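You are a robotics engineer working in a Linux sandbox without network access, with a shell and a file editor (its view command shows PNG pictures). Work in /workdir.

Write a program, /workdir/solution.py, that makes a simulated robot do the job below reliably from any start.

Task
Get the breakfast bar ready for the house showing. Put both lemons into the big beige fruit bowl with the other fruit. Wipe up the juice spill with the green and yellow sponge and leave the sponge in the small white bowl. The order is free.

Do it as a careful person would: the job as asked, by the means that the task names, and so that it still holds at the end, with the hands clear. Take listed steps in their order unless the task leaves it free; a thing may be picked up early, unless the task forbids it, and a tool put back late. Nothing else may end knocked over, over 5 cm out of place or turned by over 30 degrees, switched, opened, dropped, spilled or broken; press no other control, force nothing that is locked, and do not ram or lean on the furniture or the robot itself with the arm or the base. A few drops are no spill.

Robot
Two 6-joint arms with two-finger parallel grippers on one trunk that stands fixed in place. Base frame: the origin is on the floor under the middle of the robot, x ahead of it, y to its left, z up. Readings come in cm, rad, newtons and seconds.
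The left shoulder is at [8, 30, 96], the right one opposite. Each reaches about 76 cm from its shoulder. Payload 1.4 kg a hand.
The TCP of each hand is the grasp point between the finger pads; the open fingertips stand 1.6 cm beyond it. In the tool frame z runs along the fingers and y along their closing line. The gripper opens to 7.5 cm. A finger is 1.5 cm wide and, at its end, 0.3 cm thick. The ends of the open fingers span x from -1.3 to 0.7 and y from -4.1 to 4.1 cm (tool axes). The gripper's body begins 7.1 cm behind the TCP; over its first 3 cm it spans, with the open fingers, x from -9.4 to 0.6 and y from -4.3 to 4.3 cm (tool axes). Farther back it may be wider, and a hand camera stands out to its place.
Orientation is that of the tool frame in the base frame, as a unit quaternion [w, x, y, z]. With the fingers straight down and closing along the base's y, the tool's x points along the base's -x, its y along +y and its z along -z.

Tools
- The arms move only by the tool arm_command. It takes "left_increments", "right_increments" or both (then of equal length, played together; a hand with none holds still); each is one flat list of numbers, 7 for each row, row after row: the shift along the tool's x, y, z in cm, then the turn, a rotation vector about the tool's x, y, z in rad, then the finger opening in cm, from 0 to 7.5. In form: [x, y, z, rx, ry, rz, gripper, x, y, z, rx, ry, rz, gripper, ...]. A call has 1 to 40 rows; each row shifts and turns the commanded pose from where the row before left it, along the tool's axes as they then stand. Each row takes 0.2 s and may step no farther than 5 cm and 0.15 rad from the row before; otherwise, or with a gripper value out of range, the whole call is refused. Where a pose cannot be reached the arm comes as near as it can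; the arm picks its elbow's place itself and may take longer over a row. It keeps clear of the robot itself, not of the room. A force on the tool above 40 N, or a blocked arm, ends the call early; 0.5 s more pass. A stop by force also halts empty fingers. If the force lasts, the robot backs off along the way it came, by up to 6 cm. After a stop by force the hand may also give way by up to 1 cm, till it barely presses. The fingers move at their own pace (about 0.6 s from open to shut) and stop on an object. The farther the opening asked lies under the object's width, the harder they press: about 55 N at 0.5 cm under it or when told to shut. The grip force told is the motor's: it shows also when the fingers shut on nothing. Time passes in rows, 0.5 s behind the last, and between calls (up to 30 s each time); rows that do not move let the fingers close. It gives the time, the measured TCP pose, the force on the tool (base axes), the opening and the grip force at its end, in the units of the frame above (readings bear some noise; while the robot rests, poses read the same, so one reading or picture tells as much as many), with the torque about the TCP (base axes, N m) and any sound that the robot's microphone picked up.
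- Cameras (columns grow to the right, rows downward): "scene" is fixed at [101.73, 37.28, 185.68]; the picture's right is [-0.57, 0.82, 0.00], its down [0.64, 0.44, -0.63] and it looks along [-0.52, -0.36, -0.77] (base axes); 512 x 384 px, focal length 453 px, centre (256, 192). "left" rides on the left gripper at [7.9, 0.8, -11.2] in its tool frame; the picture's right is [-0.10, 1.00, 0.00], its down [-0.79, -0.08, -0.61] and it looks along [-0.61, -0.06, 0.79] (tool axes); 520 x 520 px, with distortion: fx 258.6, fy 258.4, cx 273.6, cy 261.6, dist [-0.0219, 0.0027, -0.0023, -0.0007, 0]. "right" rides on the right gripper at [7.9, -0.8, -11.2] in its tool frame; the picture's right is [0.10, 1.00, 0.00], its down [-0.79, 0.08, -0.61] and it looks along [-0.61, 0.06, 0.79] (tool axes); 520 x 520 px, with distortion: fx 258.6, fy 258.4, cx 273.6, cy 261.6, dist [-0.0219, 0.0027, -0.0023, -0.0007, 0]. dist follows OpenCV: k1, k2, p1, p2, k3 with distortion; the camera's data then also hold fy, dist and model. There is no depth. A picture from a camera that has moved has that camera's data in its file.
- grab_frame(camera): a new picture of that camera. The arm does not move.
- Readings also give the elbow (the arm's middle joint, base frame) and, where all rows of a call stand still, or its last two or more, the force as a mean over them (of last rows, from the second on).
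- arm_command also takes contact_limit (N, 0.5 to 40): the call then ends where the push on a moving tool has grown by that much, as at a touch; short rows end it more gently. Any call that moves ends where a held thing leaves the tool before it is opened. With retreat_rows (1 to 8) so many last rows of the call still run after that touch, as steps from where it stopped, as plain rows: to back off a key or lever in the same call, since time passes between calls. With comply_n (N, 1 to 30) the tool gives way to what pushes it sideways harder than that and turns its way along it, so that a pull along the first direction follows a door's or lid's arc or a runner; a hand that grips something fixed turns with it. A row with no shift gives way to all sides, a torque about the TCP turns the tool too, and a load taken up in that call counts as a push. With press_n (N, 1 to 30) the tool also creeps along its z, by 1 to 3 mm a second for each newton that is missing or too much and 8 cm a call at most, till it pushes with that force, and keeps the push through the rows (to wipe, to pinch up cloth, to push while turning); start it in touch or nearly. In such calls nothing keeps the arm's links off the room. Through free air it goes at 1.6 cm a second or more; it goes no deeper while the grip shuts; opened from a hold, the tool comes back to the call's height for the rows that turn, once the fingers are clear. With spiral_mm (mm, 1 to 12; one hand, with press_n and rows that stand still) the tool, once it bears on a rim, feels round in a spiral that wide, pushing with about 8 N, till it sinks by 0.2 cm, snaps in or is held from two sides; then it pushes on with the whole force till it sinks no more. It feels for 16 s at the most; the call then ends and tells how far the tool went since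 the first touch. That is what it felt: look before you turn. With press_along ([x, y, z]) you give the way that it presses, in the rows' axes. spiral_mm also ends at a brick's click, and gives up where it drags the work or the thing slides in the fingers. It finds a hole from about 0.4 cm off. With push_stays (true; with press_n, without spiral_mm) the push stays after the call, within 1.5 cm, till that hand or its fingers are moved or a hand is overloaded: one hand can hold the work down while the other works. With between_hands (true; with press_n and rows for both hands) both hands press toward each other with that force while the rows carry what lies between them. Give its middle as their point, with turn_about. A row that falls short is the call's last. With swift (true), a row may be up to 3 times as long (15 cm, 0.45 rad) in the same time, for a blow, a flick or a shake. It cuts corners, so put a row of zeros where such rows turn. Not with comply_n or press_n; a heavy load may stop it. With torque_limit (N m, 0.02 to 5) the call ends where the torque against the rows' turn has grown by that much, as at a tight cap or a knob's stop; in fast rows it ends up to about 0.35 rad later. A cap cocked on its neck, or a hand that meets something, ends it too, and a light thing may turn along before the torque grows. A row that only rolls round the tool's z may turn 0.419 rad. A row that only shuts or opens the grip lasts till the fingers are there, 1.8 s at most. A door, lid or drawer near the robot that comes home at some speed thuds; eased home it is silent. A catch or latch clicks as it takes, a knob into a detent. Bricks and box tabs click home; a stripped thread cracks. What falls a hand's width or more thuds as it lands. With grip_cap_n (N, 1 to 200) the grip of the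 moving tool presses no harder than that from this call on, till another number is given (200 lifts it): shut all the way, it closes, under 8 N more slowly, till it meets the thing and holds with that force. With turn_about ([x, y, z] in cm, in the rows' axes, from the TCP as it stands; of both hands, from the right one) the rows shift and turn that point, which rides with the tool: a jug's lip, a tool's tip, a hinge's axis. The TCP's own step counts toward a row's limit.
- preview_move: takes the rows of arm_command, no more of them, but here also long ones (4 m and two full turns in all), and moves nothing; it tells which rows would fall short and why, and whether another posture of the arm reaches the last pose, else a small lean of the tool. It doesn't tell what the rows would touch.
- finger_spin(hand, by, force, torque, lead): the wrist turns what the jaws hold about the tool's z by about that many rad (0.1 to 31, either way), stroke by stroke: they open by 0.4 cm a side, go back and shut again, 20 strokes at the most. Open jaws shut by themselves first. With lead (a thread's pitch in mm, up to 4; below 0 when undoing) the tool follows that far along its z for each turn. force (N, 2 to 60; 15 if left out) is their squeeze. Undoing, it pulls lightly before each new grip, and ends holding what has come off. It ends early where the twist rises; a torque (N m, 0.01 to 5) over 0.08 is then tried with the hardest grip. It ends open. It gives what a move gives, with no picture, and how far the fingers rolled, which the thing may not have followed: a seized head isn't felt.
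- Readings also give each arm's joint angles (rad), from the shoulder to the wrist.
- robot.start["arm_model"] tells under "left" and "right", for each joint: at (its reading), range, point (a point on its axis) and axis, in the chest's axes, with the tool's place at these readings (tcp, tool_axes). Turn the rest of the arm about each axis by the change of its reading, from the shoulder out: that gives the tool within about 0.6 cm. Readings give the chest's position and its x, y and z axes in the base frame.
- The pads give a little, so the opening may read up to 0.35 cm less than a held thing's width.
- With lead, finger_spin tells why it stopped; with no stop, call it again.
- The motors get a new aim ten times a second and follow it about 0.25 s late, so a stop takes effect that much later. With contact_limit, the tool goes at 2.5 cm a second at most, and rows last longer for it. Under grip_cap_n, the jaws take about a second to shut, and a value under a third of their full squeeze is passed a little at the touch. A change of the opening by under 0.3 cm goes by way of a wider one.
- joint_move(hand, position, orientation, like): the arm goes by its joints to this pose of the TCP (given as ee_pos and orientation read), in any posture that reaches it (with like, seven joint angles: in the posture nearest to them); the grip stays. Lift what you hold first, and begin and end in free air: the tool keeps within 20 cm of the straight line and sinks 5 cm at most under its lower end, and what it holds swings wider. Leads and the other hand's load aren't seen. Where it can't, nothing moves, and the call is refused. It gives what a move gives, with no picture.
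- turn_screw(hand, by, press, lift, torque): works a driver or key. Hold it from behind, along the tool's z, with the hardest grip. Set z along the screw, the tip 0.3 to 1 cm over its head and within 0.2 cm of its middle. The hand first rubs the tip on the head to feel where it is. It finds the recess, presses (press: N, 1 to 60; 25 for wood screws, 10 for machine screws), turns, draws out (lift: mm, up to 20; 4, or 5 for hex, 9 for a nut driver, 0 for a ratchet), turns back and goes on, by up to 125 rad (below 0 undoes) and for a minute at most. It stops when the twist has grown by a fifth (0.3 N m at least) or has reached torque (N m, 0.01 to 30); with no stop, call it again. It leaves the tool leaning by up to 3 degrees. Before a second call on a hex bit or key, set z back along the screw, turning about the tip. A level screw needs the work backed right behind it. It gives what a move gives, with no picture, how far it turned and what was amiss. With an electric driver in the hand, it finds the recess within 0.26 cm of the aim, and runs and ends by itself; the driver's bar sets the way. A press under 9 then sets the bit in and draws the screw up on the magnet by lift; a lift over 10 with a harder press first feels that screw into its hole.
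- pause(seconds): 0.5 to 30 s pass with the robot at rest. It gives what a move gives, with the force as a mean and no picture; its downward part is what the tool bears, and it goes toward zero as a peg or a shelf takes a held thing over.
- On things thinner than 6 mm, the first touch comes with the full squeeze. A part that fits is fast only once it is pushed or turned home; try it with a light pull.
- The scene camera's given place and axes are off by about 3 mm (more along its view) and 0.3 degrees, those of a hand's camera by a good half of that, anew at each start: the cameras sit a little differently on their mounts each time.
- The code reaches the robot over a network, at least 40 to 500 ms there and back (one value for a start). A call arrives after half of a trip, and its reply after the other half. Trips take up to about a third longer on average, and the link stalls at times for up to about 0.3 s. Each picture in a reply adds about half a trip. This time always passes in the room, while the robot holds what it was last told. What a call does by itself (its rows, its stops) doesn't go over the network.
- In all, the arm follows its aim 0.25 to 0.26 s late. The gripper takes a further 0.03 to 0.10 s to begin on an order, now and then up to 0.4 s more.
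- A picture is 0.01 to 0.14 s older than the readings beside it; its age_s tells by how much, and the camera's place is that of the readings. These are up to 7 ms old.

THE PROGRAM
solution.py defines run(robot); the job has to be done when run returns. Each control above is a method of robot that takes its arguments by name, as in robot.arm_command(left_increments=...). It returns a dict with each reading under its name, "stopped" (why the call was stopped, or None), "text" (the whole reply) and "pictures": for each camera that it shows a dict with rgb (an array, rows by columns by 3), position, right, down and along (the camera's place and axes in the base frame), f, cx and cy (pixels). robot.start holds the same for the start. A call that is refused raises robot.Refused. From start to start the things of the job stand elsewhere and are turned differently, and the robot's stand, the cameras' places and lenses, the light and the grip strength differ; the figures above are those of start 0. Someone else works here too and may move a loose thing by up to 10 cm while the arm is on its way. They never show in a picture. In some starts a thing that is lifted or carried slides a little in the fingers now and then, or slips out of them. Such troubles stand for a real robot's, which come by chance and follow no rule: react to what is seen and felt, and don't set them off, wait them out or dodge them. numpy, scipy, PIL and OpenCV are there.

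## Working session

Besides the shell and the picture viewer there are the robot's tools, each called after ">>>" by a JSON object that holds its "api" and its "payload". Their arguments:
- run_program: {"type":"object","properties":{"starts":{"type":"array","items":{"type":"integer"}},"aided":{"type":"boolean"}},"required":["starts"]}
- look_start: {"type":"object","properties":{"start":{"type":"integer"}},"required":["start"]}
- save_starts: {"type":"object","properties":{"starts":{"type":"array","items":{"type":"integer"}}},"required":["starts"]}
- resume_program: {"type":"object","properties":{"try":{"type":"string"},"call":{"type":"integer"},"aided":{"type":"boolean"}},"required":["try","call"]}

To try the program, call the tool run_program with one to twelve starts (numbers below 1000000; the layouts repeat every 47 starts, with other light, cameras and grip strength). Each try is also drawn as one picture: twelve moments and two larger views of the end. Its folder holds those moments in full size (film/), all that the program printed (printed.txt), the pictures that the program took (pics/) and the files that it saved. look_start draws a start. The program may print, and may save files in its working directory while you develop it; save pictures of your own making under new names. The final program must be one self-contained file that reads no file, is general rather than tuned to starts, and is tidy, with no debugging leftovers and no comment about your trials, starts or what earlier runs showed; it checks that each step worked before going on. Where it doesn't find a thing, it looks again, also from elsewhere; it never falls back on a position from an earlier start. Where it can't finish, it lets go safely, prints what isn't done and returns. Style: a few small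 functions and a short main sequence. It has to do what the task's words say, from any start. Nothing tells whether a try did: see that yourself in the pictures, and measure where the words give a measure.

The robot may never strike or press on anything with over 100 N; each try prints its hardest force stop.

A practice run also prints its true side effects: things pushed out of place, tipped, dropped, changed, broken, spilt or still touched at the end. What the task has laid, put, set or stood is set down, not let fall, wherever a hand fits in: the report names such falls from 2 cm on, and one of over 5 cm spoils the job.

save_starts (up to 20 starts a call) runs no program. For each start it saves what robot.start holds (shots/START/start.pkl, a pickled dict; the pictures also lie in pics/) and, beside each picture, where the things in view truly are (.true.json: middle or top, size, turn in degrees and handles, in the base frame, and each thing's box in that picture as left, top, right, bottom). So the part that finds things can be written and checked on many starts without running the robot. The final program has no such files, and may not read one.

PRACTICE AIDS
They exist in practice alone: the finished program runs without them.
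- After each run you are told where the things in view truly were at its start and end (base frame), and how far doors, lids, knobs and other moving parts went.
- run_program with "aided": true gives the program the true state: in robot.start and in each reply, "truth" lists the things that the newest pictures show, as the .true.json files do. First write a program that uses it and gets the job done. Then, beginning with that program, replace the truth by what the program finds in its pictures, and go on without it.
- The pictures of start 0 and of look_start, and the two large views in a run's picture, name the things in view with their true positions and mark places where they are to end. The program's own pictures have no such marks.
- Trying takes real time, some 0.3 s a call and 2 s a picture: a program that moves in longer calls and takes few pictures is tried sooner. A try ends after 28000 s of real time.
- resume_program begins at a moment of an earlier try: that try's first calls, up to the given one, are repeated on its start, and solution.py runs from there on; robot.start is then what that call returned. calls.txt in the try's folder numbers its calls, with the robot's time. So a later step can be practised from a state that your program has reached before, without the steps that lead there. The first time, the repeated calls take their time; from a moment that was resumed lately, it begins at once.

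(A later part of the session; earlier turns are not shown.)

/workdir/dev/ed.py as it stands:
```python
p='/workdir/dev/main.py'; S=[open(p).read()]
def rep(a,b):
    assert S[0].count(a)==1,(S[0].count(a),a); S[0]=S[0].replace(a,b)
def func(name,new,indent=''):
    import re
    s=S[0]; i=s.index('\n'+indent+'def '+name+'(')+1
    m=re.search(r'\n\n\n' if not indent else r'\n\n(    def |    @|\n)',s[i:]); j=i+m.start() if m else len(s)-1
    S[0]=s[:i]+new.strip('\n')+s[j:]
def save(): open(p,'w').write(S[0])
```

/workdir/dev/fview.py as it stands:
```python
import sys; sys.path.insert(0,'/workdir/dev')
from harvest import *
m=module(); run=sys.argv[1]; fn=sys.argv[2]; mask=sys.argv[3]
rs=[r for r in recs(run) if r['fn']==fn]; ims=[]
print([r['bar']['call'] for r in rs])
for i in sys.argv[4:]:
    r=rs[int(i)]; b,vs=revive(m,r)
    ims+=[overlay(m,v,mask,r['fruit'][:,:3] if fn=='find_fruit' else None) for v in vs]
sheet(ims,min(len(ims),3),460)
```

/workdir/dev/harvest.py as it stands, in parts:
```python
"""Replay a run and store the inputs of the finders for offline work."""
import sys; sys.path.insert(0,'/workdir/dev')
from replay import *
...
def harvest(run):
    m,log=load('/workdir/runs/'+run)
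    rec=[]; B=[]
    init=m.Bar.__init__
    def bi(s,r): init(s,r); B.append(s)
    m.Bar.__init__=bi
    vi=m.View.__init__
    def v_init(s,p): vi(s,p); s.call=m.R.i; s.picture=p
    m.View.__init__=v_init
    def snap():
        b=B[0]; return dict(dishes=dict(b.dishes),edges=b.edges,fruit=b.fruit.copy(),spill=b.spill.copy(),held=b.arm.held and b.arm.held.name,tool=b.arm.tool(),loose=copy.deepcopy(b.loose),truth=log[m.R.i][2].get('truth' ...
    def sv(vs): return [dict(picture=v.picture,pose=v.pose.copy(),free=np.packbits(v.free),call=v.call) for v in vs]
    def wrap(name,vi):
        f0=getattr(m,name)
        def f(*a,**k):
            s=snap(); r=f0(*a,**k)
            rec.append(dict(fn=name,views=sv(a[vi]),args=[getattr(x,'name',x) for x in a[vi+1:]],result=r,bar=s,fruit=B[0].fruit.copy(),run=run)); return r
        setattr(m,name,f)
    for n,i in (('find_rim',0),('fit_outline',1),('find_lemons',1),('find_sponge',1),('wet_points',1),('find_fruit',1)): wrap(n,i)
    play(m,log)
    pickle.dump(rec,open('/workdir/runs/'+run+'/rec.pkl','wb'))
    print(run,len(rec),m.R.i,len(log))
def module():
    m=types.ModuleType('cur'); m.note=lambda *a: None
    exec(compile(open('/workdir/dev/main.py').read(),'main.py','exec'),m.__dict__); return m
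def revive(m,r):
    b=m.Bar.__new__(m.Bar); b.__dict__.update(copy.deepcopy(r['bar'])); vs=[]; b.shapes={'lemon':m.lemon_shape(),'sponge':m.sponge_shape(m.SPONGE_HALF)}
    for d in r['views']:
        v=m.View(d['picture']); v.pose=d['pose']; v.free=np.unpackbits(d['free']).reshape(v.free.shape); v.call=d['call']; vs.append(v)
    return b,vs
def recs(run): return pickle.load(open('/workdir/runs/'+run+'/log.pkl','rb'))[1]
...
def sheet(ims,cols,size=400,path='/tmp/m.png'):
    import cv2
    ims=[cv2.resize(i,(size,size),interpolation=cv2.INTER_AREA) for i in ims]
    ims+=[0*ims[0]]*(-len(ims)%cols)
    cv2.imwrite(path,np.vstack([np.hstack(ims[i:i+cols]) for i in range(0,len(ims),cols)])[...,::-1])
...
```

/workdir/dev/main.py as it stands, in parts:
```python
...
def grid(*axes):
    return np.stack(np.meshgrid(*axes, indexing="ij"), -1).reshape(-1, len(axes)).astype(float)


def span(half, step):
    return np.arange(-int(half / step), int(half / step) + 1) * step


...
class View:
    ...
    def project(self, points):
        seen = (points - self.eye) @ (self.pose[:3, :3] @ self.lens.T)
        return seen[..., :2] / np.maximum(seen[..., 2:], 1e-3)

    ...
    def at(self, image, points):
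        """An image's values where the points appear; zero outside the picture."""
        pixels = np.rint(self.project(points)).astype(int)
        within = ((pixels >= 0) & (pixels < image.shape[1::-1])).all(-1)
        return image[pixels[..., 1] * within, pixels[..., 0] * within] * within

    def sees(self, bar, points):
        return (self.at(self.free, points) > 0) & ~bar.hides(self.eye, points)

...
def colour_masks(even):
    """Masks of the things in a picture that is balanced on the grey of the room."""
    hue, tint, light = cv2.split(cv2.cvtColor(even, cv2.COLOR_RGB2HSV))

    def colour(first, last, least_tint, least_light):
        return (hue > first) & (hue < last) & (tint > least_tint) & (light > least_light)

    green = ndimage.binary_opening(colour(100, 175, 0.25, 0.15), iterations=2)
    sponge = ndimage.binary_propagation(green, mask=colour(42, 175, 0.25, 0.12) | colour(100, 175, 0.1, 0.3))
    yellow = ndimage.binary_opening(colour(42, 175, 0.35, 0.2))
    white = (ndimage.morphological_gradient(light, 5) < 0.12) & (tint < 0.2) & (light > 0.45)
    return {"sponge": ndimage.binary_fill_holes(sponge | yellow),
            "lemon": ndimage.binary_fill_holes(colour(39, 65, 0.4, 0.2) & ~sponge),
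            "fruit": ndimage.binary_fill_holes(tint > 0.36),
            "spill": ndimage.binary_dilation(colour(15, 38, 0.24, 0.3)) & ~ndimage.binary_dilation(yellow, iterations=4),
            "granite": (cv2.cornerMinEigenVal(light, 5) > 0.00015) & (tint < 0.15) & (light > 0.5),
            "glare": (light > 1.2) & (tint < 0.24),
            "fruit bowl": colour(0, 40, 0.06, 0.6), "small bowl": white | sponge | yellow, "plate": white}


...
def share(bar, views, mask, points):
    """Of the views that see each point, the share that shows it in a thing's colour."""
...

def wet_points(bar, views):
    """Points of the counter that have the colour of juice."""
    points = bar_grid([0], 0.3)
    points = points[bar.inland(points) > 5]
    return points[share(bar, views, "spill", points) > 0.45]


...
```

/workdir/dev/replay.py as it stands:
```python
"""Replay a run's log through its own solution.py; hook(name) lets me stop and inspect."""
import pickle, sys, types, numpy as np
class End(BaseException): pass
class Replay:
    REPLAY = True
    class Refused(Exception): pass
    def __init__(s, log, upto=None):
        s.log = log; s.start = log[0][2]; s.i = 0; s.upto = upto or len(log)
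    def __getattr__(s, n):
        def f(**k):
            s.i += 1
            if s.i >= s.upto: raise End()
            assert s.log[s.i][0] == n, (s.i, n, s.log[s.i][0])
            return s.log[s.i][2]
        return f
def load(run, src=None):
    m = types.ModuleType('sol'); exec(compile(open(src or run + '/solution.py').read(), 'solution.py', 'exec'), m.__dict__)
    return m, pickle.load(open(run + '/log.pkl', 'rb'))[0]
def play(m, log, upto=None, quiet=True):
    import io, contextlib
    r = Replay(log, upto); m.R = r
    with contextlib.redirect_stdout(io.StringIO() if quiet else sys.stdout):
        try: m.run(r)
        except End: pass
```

View /tmp/m.png

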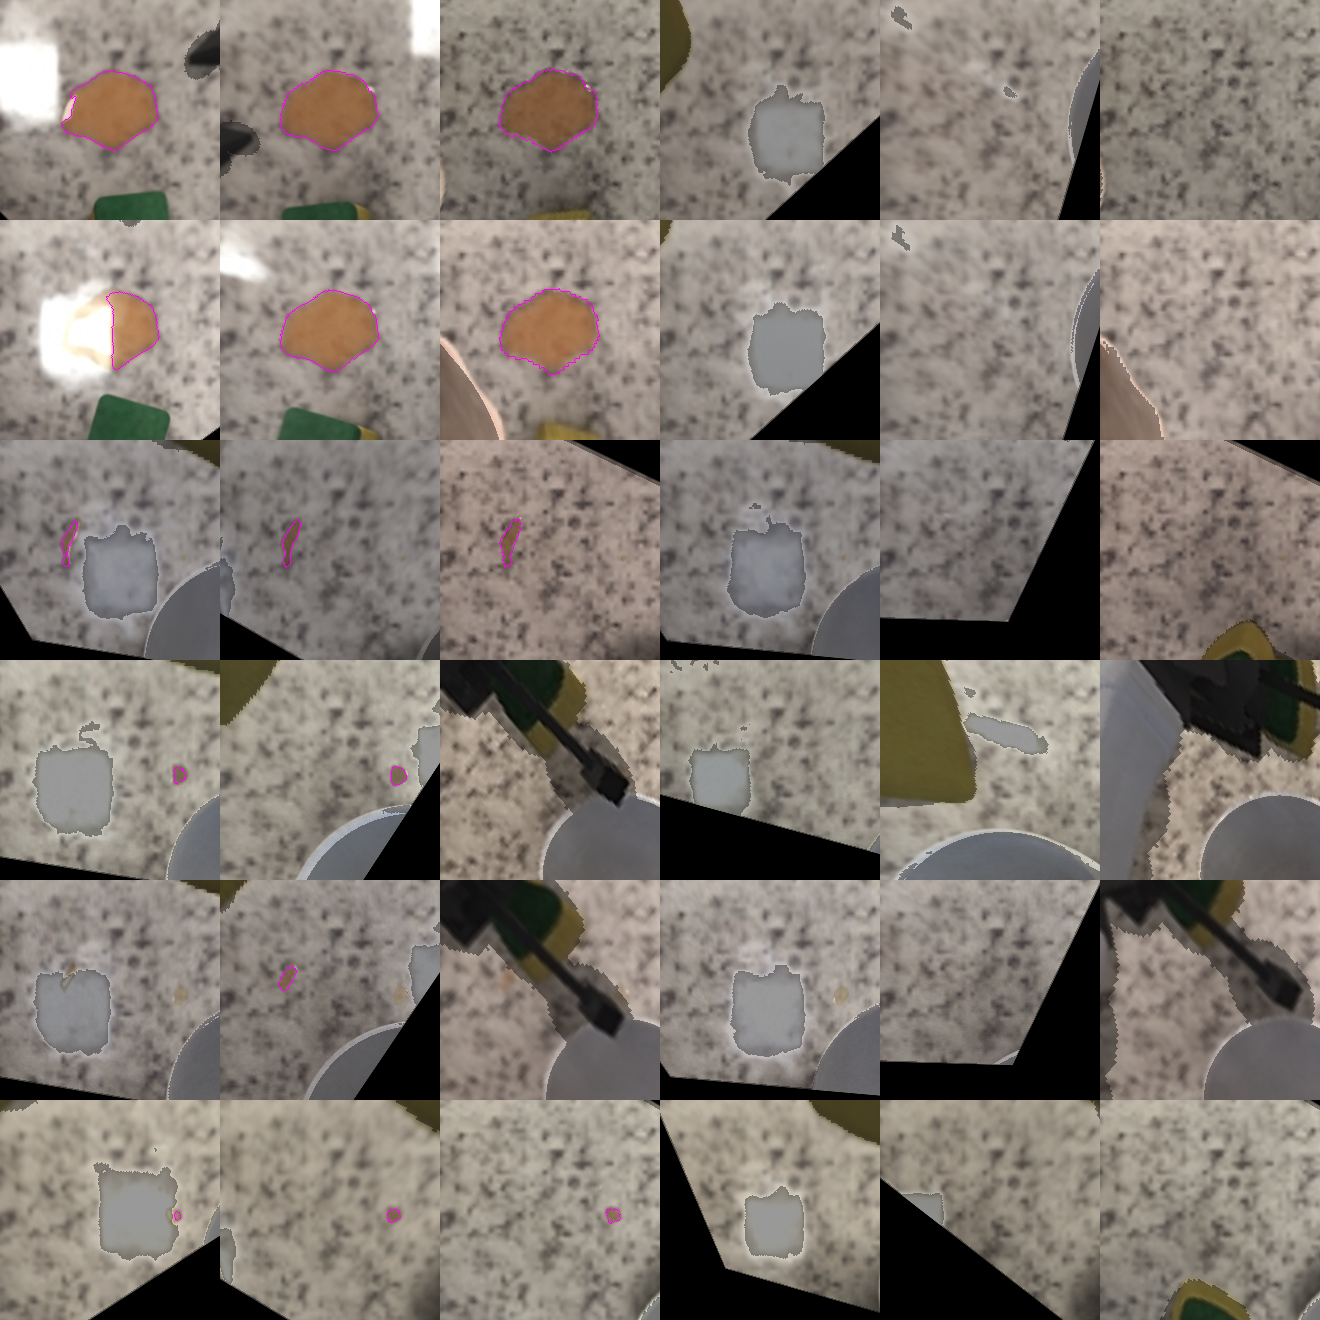

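```bash
cd /workdir; cat dev/wview.py; cat > dev/faint.py <<'E'
import sys; sys.path.insert(0,'/workdir/dev')
from harvest import *
import cv2
m=module(); ims=[]
for run in sys.argv[1:]:
    rs=[r for r in recs(run) if r['fn']=='wet_points']; c=rs[-1]['bar']['spill'].mean(0) if len(rs)<3 else rs[2]['bar']['spill'].mean(0)
    P=c-m.grid(m.span(11,0.1),m.span(11,0.1),[0]).reshape(221,221,3)
    for r in (rs[1],rs[-1]):
        b,vs=revive(m,r); A=[];B=[]
        for v in vs:
            im=cv2.remap(v.rgb,v.project(P).astype(np.float32),None,cv2.INTER_LINEAR); ok=v.sees(b,P)
            f=cv2.GaussianBlur(im.astype(np.float32),(0,0),2)+1; y=np.log(f[...,0]/f[...,2]); y-=np.median(y[ok]) if ok.any() else 0
            h=cv2.applyColorMap((y/0.4*255).clip(0,255).astype(np.uint8),cv2.COLORMAP_JET)[...,::-1]*ok[...,None]
            M=v.at(v.masks['spill'],P); im[M&~m.ndimage.binary_erosion(M)]=(255,0,255)
            A.append(im); B.append(h.astype(np.uint8))
        ims+=A+B
sheet(ims,6,221)
E
python dev/faint.py 024_start20 025_start114 022_start188
```

```text
import sys; sys.path.insert(0,'/workdir/dev')
from harvest import *
import cv2
from scipy import ndimage
m=module(); rows=[]
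def top(v,c,img,R=11,px=220):
    g=m.grid(np.linspace(R,-R,px),np.linspace(R,-R,px),[0]).reshape(px,px,3)+c
    return cv2.remap(img,v.project(g).astype(np.float32),None,cv2.INTER_LINEAR),g
for run in sys.argv[1:]:
    rs=[r for r in recs(run) if r['fn']=='wet_points']
    c=[r for r in rs if r["bar"]["held"]][0]["bar"]["spill"].mean(0); ims=[]
    for r in rs[-2:]:
        b,vs=revive(m,r)
        for v in vs:
            im,g=top(v,c,v.rgb); M=v.at(v.masks['spill'],g)>0; S=v.sees(b,g)
            im[M&~ndimage.binary_erosion(M)]=(255,0,255); im[~S]=im[~S]*0.6; ims.append(im)
    rows.append(np.hstack((ims+[0*ims[0]]*6)[:6]))
cv2.imwrite('/tmp/m.png',np.vstack(rows)[...,::-1])
```

View /tmp/m.png

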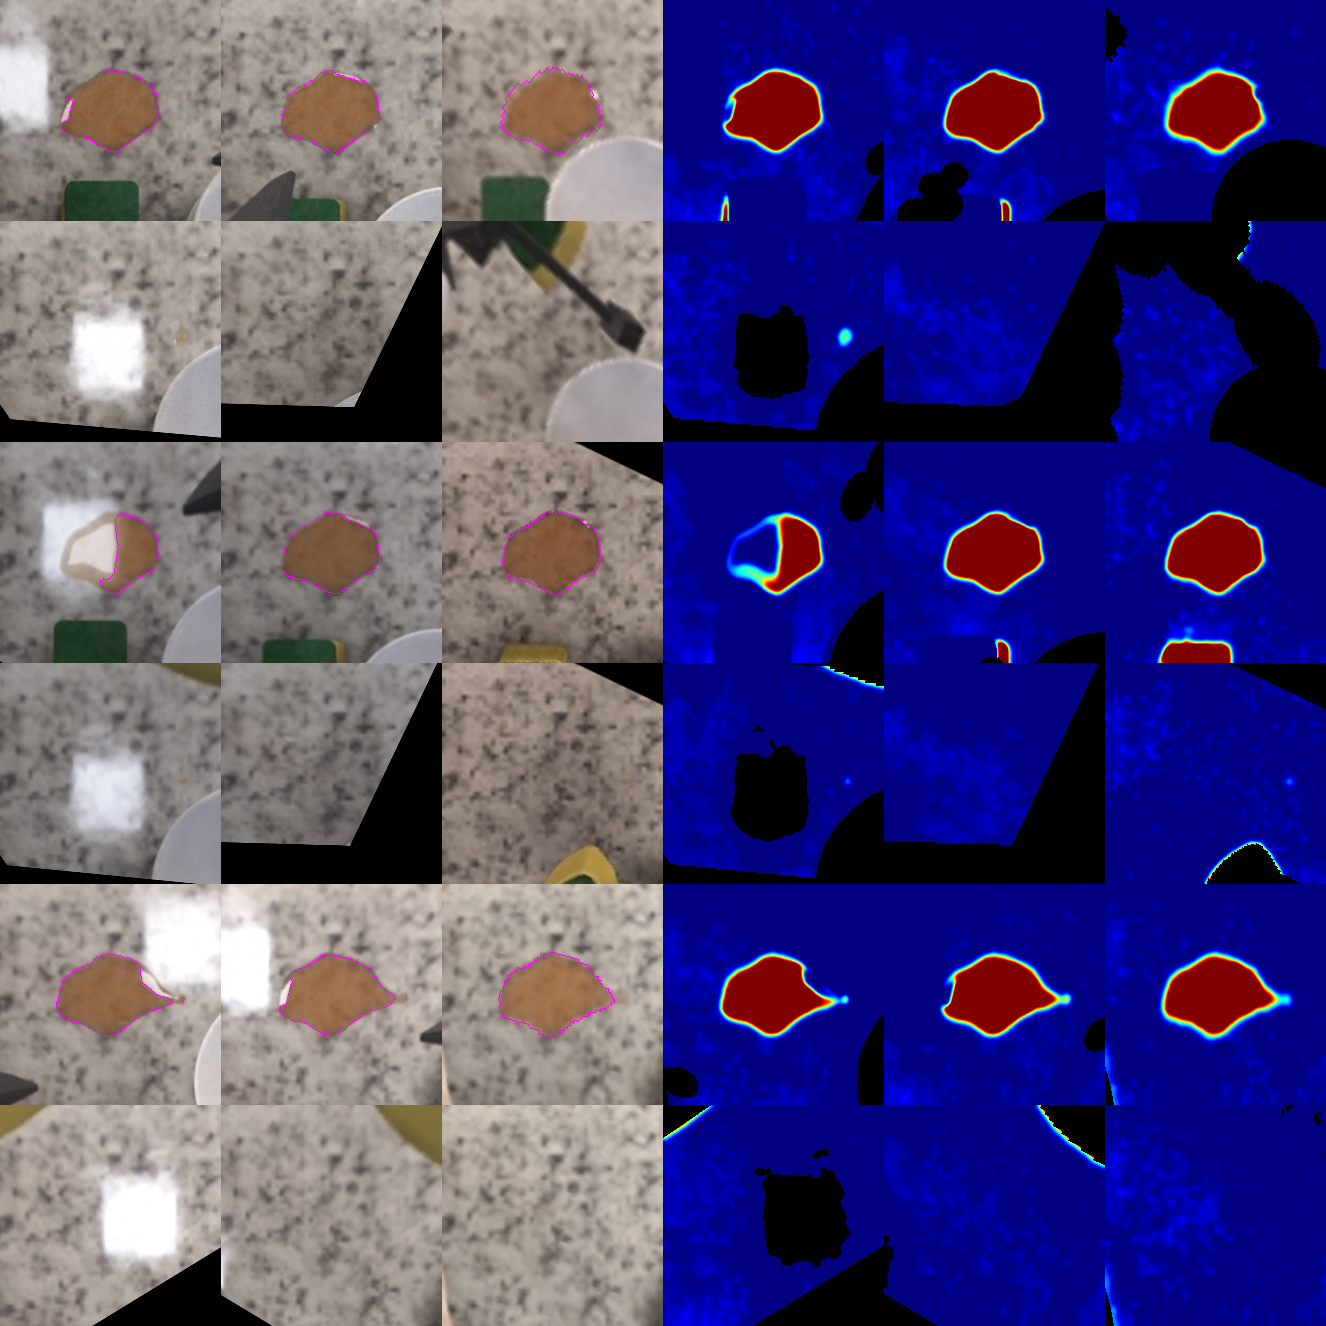

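```bash
cd /workdir/dev; cp main.py old/main_025.py; cat > /tmp/e.py <<'E'
from ed import *
rep('''    white = (ndimage''','''    juice = ndimage.binary_dilation(colour(15, 38, 0.24, 0.3))
    film = ndimage.white_tophat(ndimage.gaussian_filter(np.log((even[..., 0] + 0.1) / (even[..., 2] + 0.1)), 1.2), 25) > 0.1
    off_sponge = ~ndimage.binary_dilation(yellow, iterations=4)
    white = (ndimage''')
rep('''            "spill": ndimage.binary_dilation(colour(15, 38, 0.24, 0.3)) & ~ndimage.binary_dilation(yellow, iterations=4),
''','''            "spill": juice & off_sponge, "smear": (juice | film) & off_sponge,
''')
rep('def wet_points(bar, views):','def wet_points(bar, views, mask="spill"):')
rep('share(bar, views, "spill", points) > 0.45','share(bar, views, mask, points) > 0.45')
save()
E
PYTHONPATH=. python /tmp/e.py; cat > /tmp/sm.py <<'E'
import sys,glob,os; sys.path.insert(0,'/workdir/dev')
from harvest import *
m=module()
for d in sorted(glob.glob('/workdir/runs/01[89]_*')+glob.glob('/workdir/runs/02[2-5]_*')):
    run=os.path.basename(d); rs=[r for r in recs(run) if r['fn']=='wet_points' and r['bar']['held']]; out=[]
    for r in rs:
        b,vs=revive(m,r); reg=rs[0]['bar']['spill']; n=[]
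        for k in ('spill','smear'):
            w=m.wet_points(b,vs,k); w=w[m.cdist(w,reg).min(1)<4]; n.append(len(w))
        out.append((n,(w.mean(0)-reg.mean(0))[:2].round(1).tolist()) if len(w) else 0)
    if any(out): print(run,out[:3],flush=True)
E
python /tmp/sm.py
```

```text
018_start61 [([25, 47], [-0.3, 4.8]), 0]
019_start760474 [([29, 39], [0.2, 4.7]), 0]
023_start202 [([39, 53], [-0.4, 4.8]), 0]
024_start20 [([23, 61], [0.6, 0.3]), ([0, 18], [-0.6, -7.1])]
024_start27 [([418, 461], [1.2, 0.6]), ([384, 424], [1.2, 1.1]), ([377, 401], [1.2, 1.2])]
025_start114 [([83, 103], [0.4, 1.1]), ([54, 64], [0.9, 4.0]), 0]
025_start67 [([29, 36], [-0.6, -6.9]), ([0, 307], [-2.6, 2.5])]
025_start72 [([18, 27], [-0.5, -6.3]), 0]
```

```bash
cd /workdir; python dev/fview.py 025_start67 wet_points smear -1
```

```text
[25, 137, 182, 204]
```

View /tmp/m.png

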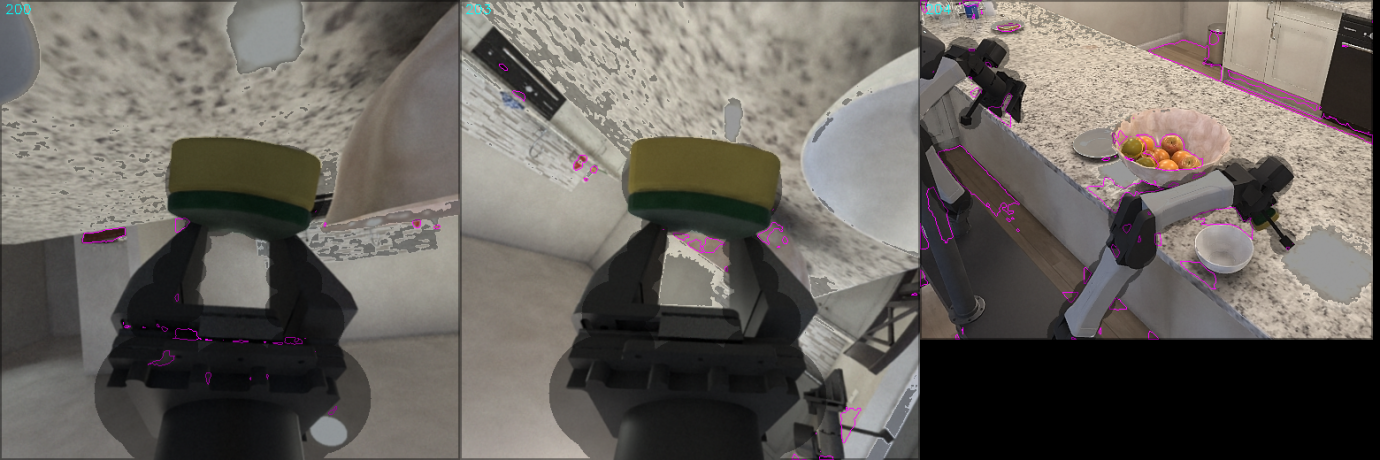

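```bash
cd /workdir/dev; wc -l main.py; sed -n 1,420p main.py
```

```text
1157 main.py
"""Put both lemons into the fruit bowl, wipe up the juice, leave the sponge in the small bowl.

Lengths are in cm and angles in rad. A pose is a 4 x 4 matrix, a ball is (x, y, z, radius).
Each arm learns its own joint errors by matching the granite's grain between its hand camera
and the scene camera. Every move is checked against a model of what stands on the bar.
"""
import re
from collections import namedtuple
from contextlib import suppress
from functools import lru_cache

import cv2
import numpy as np
from scipy import ndimage
from scipy.linalg import block_diag
from scipy.optimize import least_squares
from scipy.spatial import ConvexHull
from scipy.spatial.distance import cdist
from scipy.spatial.transform import Rotation

norm = np.linalg.norm

# The bar's height and the sizes of the things; a dish is its wall as (radius, height).
TOP = 92.5
WALLS = {
    "fruit bowl": np.array([(0, 1.1), (5.4, 1.2), (10.5, 4), (13, 6.5), (15.4, 10), (17, 13.3), (18.2, 15.7)]),
    "small bowl": np.array([(0, 0.5), (3, 0.6), (4.9, 1.7), (6.4, 4), (7.35, 6.7)]),
    "plate": np.array([(0, 0.3), (5, 0.4), (9.9, 1.9)]),
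}
FRUIT_RADIUS = 3.65
LEMON_RADIUS = 2.9
SPONGE_HALF = np.array([4.65, 3.15, 1.58])
POOR_HOLD = 4  # the cost of a wipe that misses a good part of the spill

# The arm's joints are base, shoulder, elbow, wrist pitch, wrist yaw and roll.
UPPER_ARM, FOREARM, ELBOW_BEND, WRIST = 26.41, 25.23, 0.239, 7.37
WRIST_TO_TCP = np.array([4.41, 0, 16.64])
JOINT_MIN = np.array([-2.0, -1.4, 0.45, -1.5, -1.4, -2.0])
JOINT_MAX = np.array([2.0, 2.0, 2.9, 1.52, 1.4, 2.0])
JOINT_PLAY = np.array([0.003, 0.002, 0.002, 0.004, 0.005, 0.005])
CAMERA = np.array([7.9, 0, -11.2])
FINGERS_DOWN = np.diag([-1.0, 1, -1])
OPEN = 7.5

UP = np.array([0, 0, 1.0])
RING = np.array([(np.cos(a), np.sin(a), 0) for a in np.arange(48) * np.pi / 24])


class Trouble(Exception):
    """A step that did not work."""


class Missing(Trouble):
    """A thing that is nowhere to be seen."""


# ---------------------------------------------------------------- geometry

def pose(position, axes=np.eye(3)):
    position = np.asarray(position, float)
    result = np.zeros(np.broadcast_shapes(position.shape[:-1], axes.shape[:-2]) + (4, 4))
    result[..., :3, :3], result[..., :3, 3], result[..., 3, 3] = axes, position, 1
    return result


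def turn(order, angles):
    return Rotation.from_euler(order, angles).as_matrix()


def placed(poses, points):
    """Points or balls given in a pose's own frame, in the outer frame."""
    moved = points[:, :3] @ poses[..., :3, :3].swapaxes(-1, -2) + poses[..., None, :3, 3]
    return np.concatenate([moved, np.broadcast_to(points[:, 3:], moved.shape[:-2] + points[:, 3:].shape)], -1)


def backed(poses, distance):
    """Tool poses drawn back by a distance, half upward and half along the fingers."""
    return pose(distance * unit(UP - poses[..., :3, 2])) @ poses


def ways_in(poses):
    return np.array([backed(poses, distance) for distance in (0, 2, 4, 7)])


def grid(*axes):
    return np.stack(np.meshgrid(*axes, indexing="ij"), -1).reshape(-1, len(axes)).astype(float)


def span(half, step):
    return np.arange(-int(half / step), int(half / step) + 1) * step


def unit(vectors):
    return vectors / (norm(vectors, axis=-1, keepdims=True) + 1e-9)


def lack(values, wanted):
    return np.maximum(wanted - values, 0)


def cheapest(costs, trouble):
    """The indices of the choices with a finite cost, cheapest first."""
    if not np.isfinite(costs).any():
        raise Trouble(trouble)
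    return np.argsort(costs)[:np.isfinite(costs).sum()]


def barred(impossible):
    return np.where(impossible, np.inf, 0)


def main_parts(mask, least_share):
    """The connected parts of a mask that each make up more than a share of it."""
    labels, _ = ndimage.label(mask)
    return mask & (np.bincount(labels.ravel())[labels] > least_share * mask.sum())


@lru_cache
def wall_table(name):
    """Distances to a dish's wall by height and radius, in steps of 1 mm."""
    corners = np.rint(10 * WALLS[name]).astype(np.int32)
    return ndimage.distance_transform_edt(cv2.polylines(np.ones((400, 400), np.uint8), [corners], False, 0)) / 10 - 0.3


def wall_distance(name, offsets):
    """Distance to a dish's wall from points given relative to the middle of its foot."""
    cells = np.rint(10 * np.array([offsets[..., 2], np.hypot(offsets[..., 0], offsets[..., 1])]))
    return wall_table(name)[tuple(cells.clip(0, 399).astype(int))]


# What is picked up: its half sizes, points of its skin, balls that fill it, and the opening asked to hold it.
Shape = namedtuple("Shape", "name half skin balls grip")


def lemon_shape():
    profile = [(0.3, 2.85), (1, 2.8), (1.8, 2.5), (2.5, 2), (3.2, 1.3), (3.6, 0.6), (4, 0.3)]
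    skin = np.vstack([RING[::3, ::-1] * radius + [side * x, 0, 0] for side in (-1, 1) for x, radius in profile])
    return Shape("lemon", skin.max(0), skin, np.array([(0, 0, 0, LEMON_RADIUS), (-1.4, 0, 0, 2.3), (1.4, 0, 0, 2.3)]), 0.0)


def sponge_shape(half):
    skin = np.vstack([grid([-1, 1], [-1, 1], [-1, 1]) * (half - cut) for cut in ([0.5, 0, 0], [0, 0.5, 0])])
    balls = grid(*(np.linspace(1.45 - size, size - 1.45, round(size / 1.55)) for size in half), [1.55])
    return Shape("sponge", half, skin, balls, 1.3 * half[1])


def hand_balls(opening):
    """The fingers, gripper body, wrist and hand camera in the tool frame."""
    finger = np.array([(0.3, 0.2, 1.2, 0.4), (-0.9, 0.2, 1.2, 0.4), (0, 0.45, -0.5, 0.6), (-1.3, 0.3, -0.5, 0.5),
                       (-0.2, 0.7, -2.2, 0.8), (-2, 0.5, -2.2, 0.6), (-0.4, 0.95, -4, 1), (-2.7, 0.6, -4, 0.8),
                       (-0.5, 1.2, -6, 1.2), (-3.5, 0.9, -6, 1.1), (-7, 0.8, -7, 1.2)]) + [0, opening / 2, 0, 0]
    body = grid([-1.1, -4.4, -7.8], [-2.8, 0, 2.8], [-8.6], [1.9])
    wrist = [(-4.4, 0, -12.5, 3.3), (-4.4, 0, -17, 3.5)]
    camera = [(1, 0, -11.5, 1.1), (3, 0, -11.5, 1.1), (5, 0, -11.7, 1.1), (8.5, 0, -12, 2.4)]
    return np.vstack([finger, finger * [1, -1, 1, 1], body, wrist, camera])


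def links(q):
    """Shoulder, elbow, forearm's root, both wrist joints and the wrist's motor, relative to the arm's base."""
    upper, fore, wrist = np.moveaxis(q[..., 1:4].cumsum(-1), -1, 0)
    reach, height, points = 2.0, 0.0, []
    for length, angle in ((0, upper), (UPPER_ARM, upper), (FOREARM * np.sin(ELBOW_BEND), fore - np.pi / 2),
                          (FOREARM * np.cos(ELBOW_BEND), fore), (WRIST, wrist), (6, wrist - np.pi / 2)):
        reach, height = reach + length * np.sin(angle), height + length * np.cos(angle)
        points.append(np.stack([reach * np.cos(q[..., 0]), reach * np.sin(q[..., 0]), height], -1))
    return np.array(points)


def forward(q):
    """Tool poses relative to the arm's base for joint angles."""
    flat = q.reshape(-1, 6)
    axes = turn("Z", flat[:, :1]) @ turn("YXZ", np.c_[flat[:, 1:4].sum(1) - np.pi, flat[:, 4:]]) @ FINGERS_DOWN
    return pose(links(flat)[4] + axes @ WRIST_TO_TCP, axes).reshape(q.shape[:-1] + (4, 4))


def inverse(poses):
    """Joint angles for tool poses; the elbow comes out nearly straight where a pose is too far."""
    x, y, z = np.moveaxis(poses[..., :3, 3] - poses[..., :3, :3] @ WRIST_TO_TCP, -1, 0)
    base = np.arctan2(y, x)
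    level = (poses[..., 0, :3] + 1j * poses[..., 1, :3]) * np.exp(-1j * base)[..., None]
    pitch = np.pi - np.arctan2(level[..., 2].real, -poses[..., 2, 2])
    wrist = z + 1j * (np.hypot(x, y) - 2) - WRIST * np.exp(1j * pitch)
    elbow = np.arccos(np.clip((abs(wrist) ** 2 - UPPER_ARM ** 2 - FOREARM ** 2) / (2 * UPPER_ARM * FOREARM), -1, 0.987))
    shoulder = np.angle(wrist / (UPPER_ARM + FOREARM * np.exp(1j * elbow)))
    yaw, roll = np.arcsin(level[..., 2].imag.clip(-1, 1)), np.arctan2(-level[..., 0].imag, level[..., 1].imag)
    return np.stack([base, shoulder, elbow + ELBOW_BEND, pitch - shoulder - elbow - ELBOW_BEND, yaw, roll], -1)


# ---------------------------------------------------------------- pictures

class View:
    """A picture with its camera, its colour masks and its edges."""

    def __init__(self, picture):
        f = picture["f"]
        self.lens = np.array([[f, 0, picture["cx"]], [0, picture.get("fy", f), picture["cy"]], [0, 0, 1]])
        axes = np.array([picture["right"], picture["down"], picture["along"]]).T
        self.pose = pose(picture["position"], Rotation.from_matrix(axes).as_matrix())
        self.rgb = cv2.undistort(picture["rgb"], self.lens, np.array(picture.get("dist", [0.0] * 5)))
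        self.free = np.pad(np.ones(np.subtract(self.rgb.shape[:2], 4), np.uint8), 2)
        _, tint, light = cv2.split(cv2.cvtColor(self.rgb, cv2.COLOR_RGB2HSV))
        pale = tint <= max(70, np.percentile(tint, 60))
        grey = np.median(self.rgb[pale & (light >= np.median(light))], 0)
        even = cv2.GaussianBlur((self.rgb / np.maximum(grey, 1)).astype(np.float32), (0, 0), 0.7)
        self.masks = colour_masks(even)
        slope = (cv2.Sobel(even, -1, 1, 0) + 1j * cv2.Sobel(even, -1, 0, 1)) / 8
        self.edges = (ndimage.gaussian_filter((slope ** 2).sum(-1), 1)
                      / (ndimage.gaussian_filter((abs(slope) ** 2).sum(-1), 1) + 0.002))

    @property
    def eye(self):
        return self.pose[:3, 3]

    def project(self, points):
        seen = (points - self.eye) @ (self.pose[:3, :3] @ self.lens.T)
        return seen[..., :2] / np.maximum(seen[..., 2:], 1e-3)

    def rays(self, pixels):
        return unit(np.insert(pixels, 2, 1, -1) @ (self.pose[:3, :3] @ np.linalg.inv(self.lens)).T)

    def on_counter(self, pixels):
        rays = self.rays(pixels)
        return self.eye + rays * (TOP - self.eye[2]) / np.minimum(rays[..., 2:], -1e-3)

    def at(self, image, points):
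        """An image's values where the points appear; zero outside the picture."""
        pixels = np.rint(self.project(points)).astype(int)
        within = ((pixels >= 0) & (pixels < image.shape[1::-1])).all(-1)
        return image[pixels[..., 1] * within, pixels[..., 0] * within] * within

    def sees(self, bar, points):
        return (self.at(self.free, points) > 0) & ~bar.hides(self.eye, points)

    def blank_out(self, balls):
        depths = (balls[:, :3] - self.eye) @ self.pose[:3, 2]
        for pixel, radius, depth in zip(self.project(balls[:, :3]), balls[:, 3], depths):
            if depth > radius + 3.5:
                cv2.circle(self.free, pixel.astype(int).tolist(), int(self.lens[0, 0] * radius / depth) + 4, 0, -1)
        return self

    def edge_fit(self, curves):
        """For each point of closed curves, how well an edge runs along it (-1 to 1)."""
        pixels = self.project(curves) @ [1, 1j]
        heading = np.angle(np.roll(pixels, 1, -1) - np.roll(pixels, -1, -1))
        return -(self.at(self.edges, curves) * np.exp(-2j * heading)).real


def colour_masks(even):
    """Masks of the things in a picture that is balanced on the grey of the room."""
    hue, tint, light = cv2.split(cv2.cvtColor(even, cv2.COLOR_RGB2HSV))

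    def colour(first, last, least_tint, least_light):
        return (hue > first) & (hue < last) & (tint > least_tint) & (light > least_light)

    green = ndimage.binary_opening(colour(100, 175, 0.25, 0.15), iterations=2)
    sponge = ndimage.binary_propagation(green, mask=colour(42, 175, 0.25, 0.12) | colour(100, 175, 0.1, 0.3))
    yellow = ndimage.binary_opening(colour(42, 175, 0.35, 0.2))
    juice = ndimage.binary_dilation(colour(15, 38, 0.24, 0.3))
    film = ndimage.white_tophat(ndimage.gaussian_filter(np.log((even[..., 0] + 0.1) / (even[..., 2] + 0.1)), 1.2), 25) > 0.1
    off_sponge = ~ndimage.binary_dilation(yellow, iterations=4)
    white = (ndimage.morphological_gradient(light, 5) < 0.12) & (tint < 0.2) & (light > 0.45)
    return {"sponge": ndimage.binary_fill_holes(sponge | yellow),
            "lemon": ndimage.binary_fill_holes(colour(39, 65, 0.4, 0.2) & ~sponge),
            "fruit": ndimage.binary_fill_holes(tint > 0.36),
            "spill": juice & off_sponge, "smear": (juice | film) & off_sponge,
            "granite": (cv2.cornerMinEigenVal(light, 5) > 0.00015) & (tint < 0.15) & (light > 0.5),
            "glare": (light > 1.2) & (tint < 0.24),
            "fruit bowl": colour(0, 40, 0.06, 0.6), "small bowl": white | sponge | yellow, "plate": white}


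def grain(rgb, size):
    grey = np.log(cv2.cvtColor(rgb, cv2.COLOR_RGB2GRAY).astype(np.float32) + 20)
    return (cv2.GaussianBlur(grey, (0, 0), size) - cv2.GaussianBlur(grey, (0, 0), 4 * size)).clip(-0.15, 0.15)


def match_grain(bar, view, search, half=26):
    """Points of the counter as the scene camera has them, and their pixels in a hand's picture."""
    ground = view.on_counter(np.indices(view.free.shape, float)[::-1].transpose(1, 2, 0))
    expected = grain(cv2.remap(bar.scene.rgb, bar.scene.project(ground).astype(np.float32), None, cv2.INTER_CUBIC), 2)
    actual = np.pad(grain(view.rgb, 2), search)
    near = norm(ground - view.eye, axis=-1) < 3.5 * (view.eye[2] - TOP)
    pairs, spots = [], grid(*(range(half, size - half, 20) for size in near.shape)).astype(int)
    points = ground[tuple(spots.T)]
    for v, u in spots[view.sees(bar, points) & bar.scene.sees(bar, points)]:
        patch = expected[v - half:v + half + 1, u - half:u + half + 1]
        if near[v, u] and patch.std() > 0.01:
            window = actual[v - half:v + half + 2 * search + 1, u - half:u + half + 2 * search + 1]
            _, score, _, best = cv2.minMaxLoc(cv2.matchTemplate(window, patch, cv2.TM_CCOEFF_NORMED))
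            if score > 0.55 and 0 < min(best) and max(best) < 2 * search:
                pairs.append([(u, v), (u + best[0] - search, v + best[1] - search)])
    if len(pairs) < 25:
        return None
    pairs = np.array(pairs, float)
    pairs = pairs[cv2.findHomography(pairs[:, 0], pairs[:, 1], cv2.RANSAC, 2.5)[1].ravel() > 0]
    return (view.on_counter(pairs[:, 0]), pairs[:, 1]) if len(pairs) >= 25 else None


def counter_edges(scene):
    """The lines that bound the speckled counter top, as (outward normal, offset)."""
    granite = ndimage.binary_opening(ndimage.uniform_filter(1.0 * scene.masks["granite"], 15) > 0.6, iterations=10)
    pixels = np.argwhere(main_parts(granite, 0.1))[:, ::-1].astype(float)
    return ConvexHull(scene.on_counter(pixels)[:, :2]).equations


# ---------------------------------------------------------------- the bar

class Bar:
    """The counter, the places of the things on it as last seen, and the arms at it."""

    def __init__(self, robot):
        self.robot = robot
        self.scene = View(robot.start["pictures"]["scene"])
        self.edges = counter_edges(self.scene)
        self.arms = [Arm(robot, self, name) for name in ("right", "left")]
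        self.dishes = {}
        self.shapes = {"lemon": lemon_shape(), "sponge": sponge_shape(SPONGE_HALF)}
        self.loose = {"lemon": [], "sponge": []}
        self.fruit = np.zeros((0, 4))
        self.spill = np.zeros((0, 3))
        self.last_seen = {}
        self.laid = []  # where lemons were let go in the fruit bowl, the last one first
        self.wipes = 0
        self.floor = TOP + 7  # the hands stay above this till the bar has been surveyed

    def clearance(self, balls, floor=True):
        """The least gap between each set of balls and the things, with or without the counter."""
        points = balls[..., :3].reshape(-1, 3)
        things = np.vstack([self.fruit] + [placed(at, self.shapes[name].balls) for name in self.loose for at in self.loose[name]])
        gaps = [points[:, 2] - floor * self.floor, (cdist(things[:, :3], points) - things[:, 3:]).min(0, initial=99)]
        gaps += [wall_distance(name, points - foot) for name, foot in self.dishes.items()]
        return (np.min(gaps, 0).reshape(balls.shape[:-1]) - balls[..., 3]).min(-1)

    def headroom(self, balls):
        """How far each set of balls stays above anything that may stand unseen on the counter."""
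        return (balls[..., 2] - balls[..., 3]).min(-1) - TOP - (7 if "fruit bowl" in self.dishes else 17)

    def inland(self, points):
        """How far points lie within the counter's edges."""
        return -(points[..., :2] @ self.edges[:, :2].T + self.edges[:, 2]).max(-1)

    def inside(self, name, points):
        offsets, wall = points - self.dishes[name], WALLS[name]
        return norm(offsets[..., :2], axis=-1) < np.interp(offsets[..., 2], wall[1:, 1], wall[1:, 0])

    def hides(self, eye, points):
        """Whether a dish's wall lies between the eye and each point."""
        hidden = np.zeros(np.broadcast_shapes(eye.shape, points.shape)[:-1], bool)
        for name in self.dishes:
            within = self.inside(name, points)
            hidden |= within & (points[..., 2] < TOP + 0.2)
            for height in WALLS[name][2:, 1]:
                part = ((TOP + height - points[..., 2:]) / np.maximum(eye[..., 2:] - points[..., 2:], 0.1)).clip(0, 1)
                hidden |= self.inside(name, points + part * (eye - points)) != within
        return hidden

    def scene_view(self):
        view = View(self.robot.grab_frame(camera="scene")["pictures"]["scene"])
        for arm in self.arms:
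            view.blank_out(arm.limbs(arm.q)).blank_out(arm.body(arm.tool()))
        return view

    def use(self, arm):
        """Make an arm the working one; the other gets out of its way."""
        if arm is not self.arm:
            self.arm.park()
            self.arm = arm

    def look_at(self, point, radius=10, count=2):
        """Pictures of a place by the scene camera and by the hand that is nearer or holds something."""
        if not self.arm.held:
            self.use(min(self.arms, key=lambda arm: norm(point - arm.base) - 10 * (arm is self.arm)))
        return self.arm.look_at(point, radius, count) + [self.scene_view()]


# ---------------------------------------------------------------- the arms

class Arm:
    """One arm: its calibrated kinematics, its moves, its camera and what it holds."""

    def __init__(self, robot, bar, name):
        self.robot, self.bar, self.name = robot, bar, name
        self.side = 1 if name == "left" else -1
        self.base = np.add(robot.start["chest position"], [6, 30 * self.side, 0])
        self.errors = np.zeros(18)  # joint offsets, base shift, camera shift on its mount, present joint play
        self.doubt = np.diag([0.015, 0.015, 0.015, 0.07, 0.03, 0.07, 2.5, 2.5, 0.7, 0.12, 0.12, 0.2]) ** 2
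        self.grip = OPEN
        self.held = self.hold = self.taken_at = None  # a shape, its pose in the tool frame, the grasp's pose
        self.read(robot.start)

    @property
    def calibrated(self):
        return self.doubt[5, 5] < 0.02 ** 2

    def read(self, reply):
        j = reply[self.name + "_joint angles"]
        self.q = np.array([-self.side * j[0], j[1], j[3], j[4], self.side * (j[5] - np.pi / 2), self.side * j[6]])
        self.opening = reply[self.name + "_opening"]
        self.gripping = self.opening > 1 and reply[self.name + "_grasp_force"] > 2

    def tool(self, q=None):
        q = self.q if q is None else q
        return pose(self.base + self.errors[6:9]) @ forward(q + self.errors[:6] + self.errors[12:])

    def joints(self, poses):
        return inverse(pose(-self.base - self.errors[6:9]) @ poses) - self.errors[:6] - self.errors[12:]

    def reaches(self, poses, spare=1.0):
        """Whether each pose lies within the joints' ranges and keeps the camera off the upper arm."""
        q, margin = self.joints(poses), spare * np.array([0, 0, 0.15, 0.05, 0, 0.03])
        camera = placed(poses, CAMERA[None])[..., 0, :] - self.base
        outward = camera[..., 0] * np.cos(q[..., 0]) + camera[..., 1] * np.sin(q[..., 0]) - 2
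        off_upper_arm = outward * np.cos(q[..., 1]) - camera[..., 2] * np.sin(q[..., 1])
        return ((q > JOINT_MIN + margin) & (q < JOINT_MAX - margin)).all(-1) & (off_upper_arm > 9)

    def facing(self, point):
        x, y, _ = point - self.base
        return turn("Z", np.arctan2(y, x))

    def attitudes(self, point, step):
```

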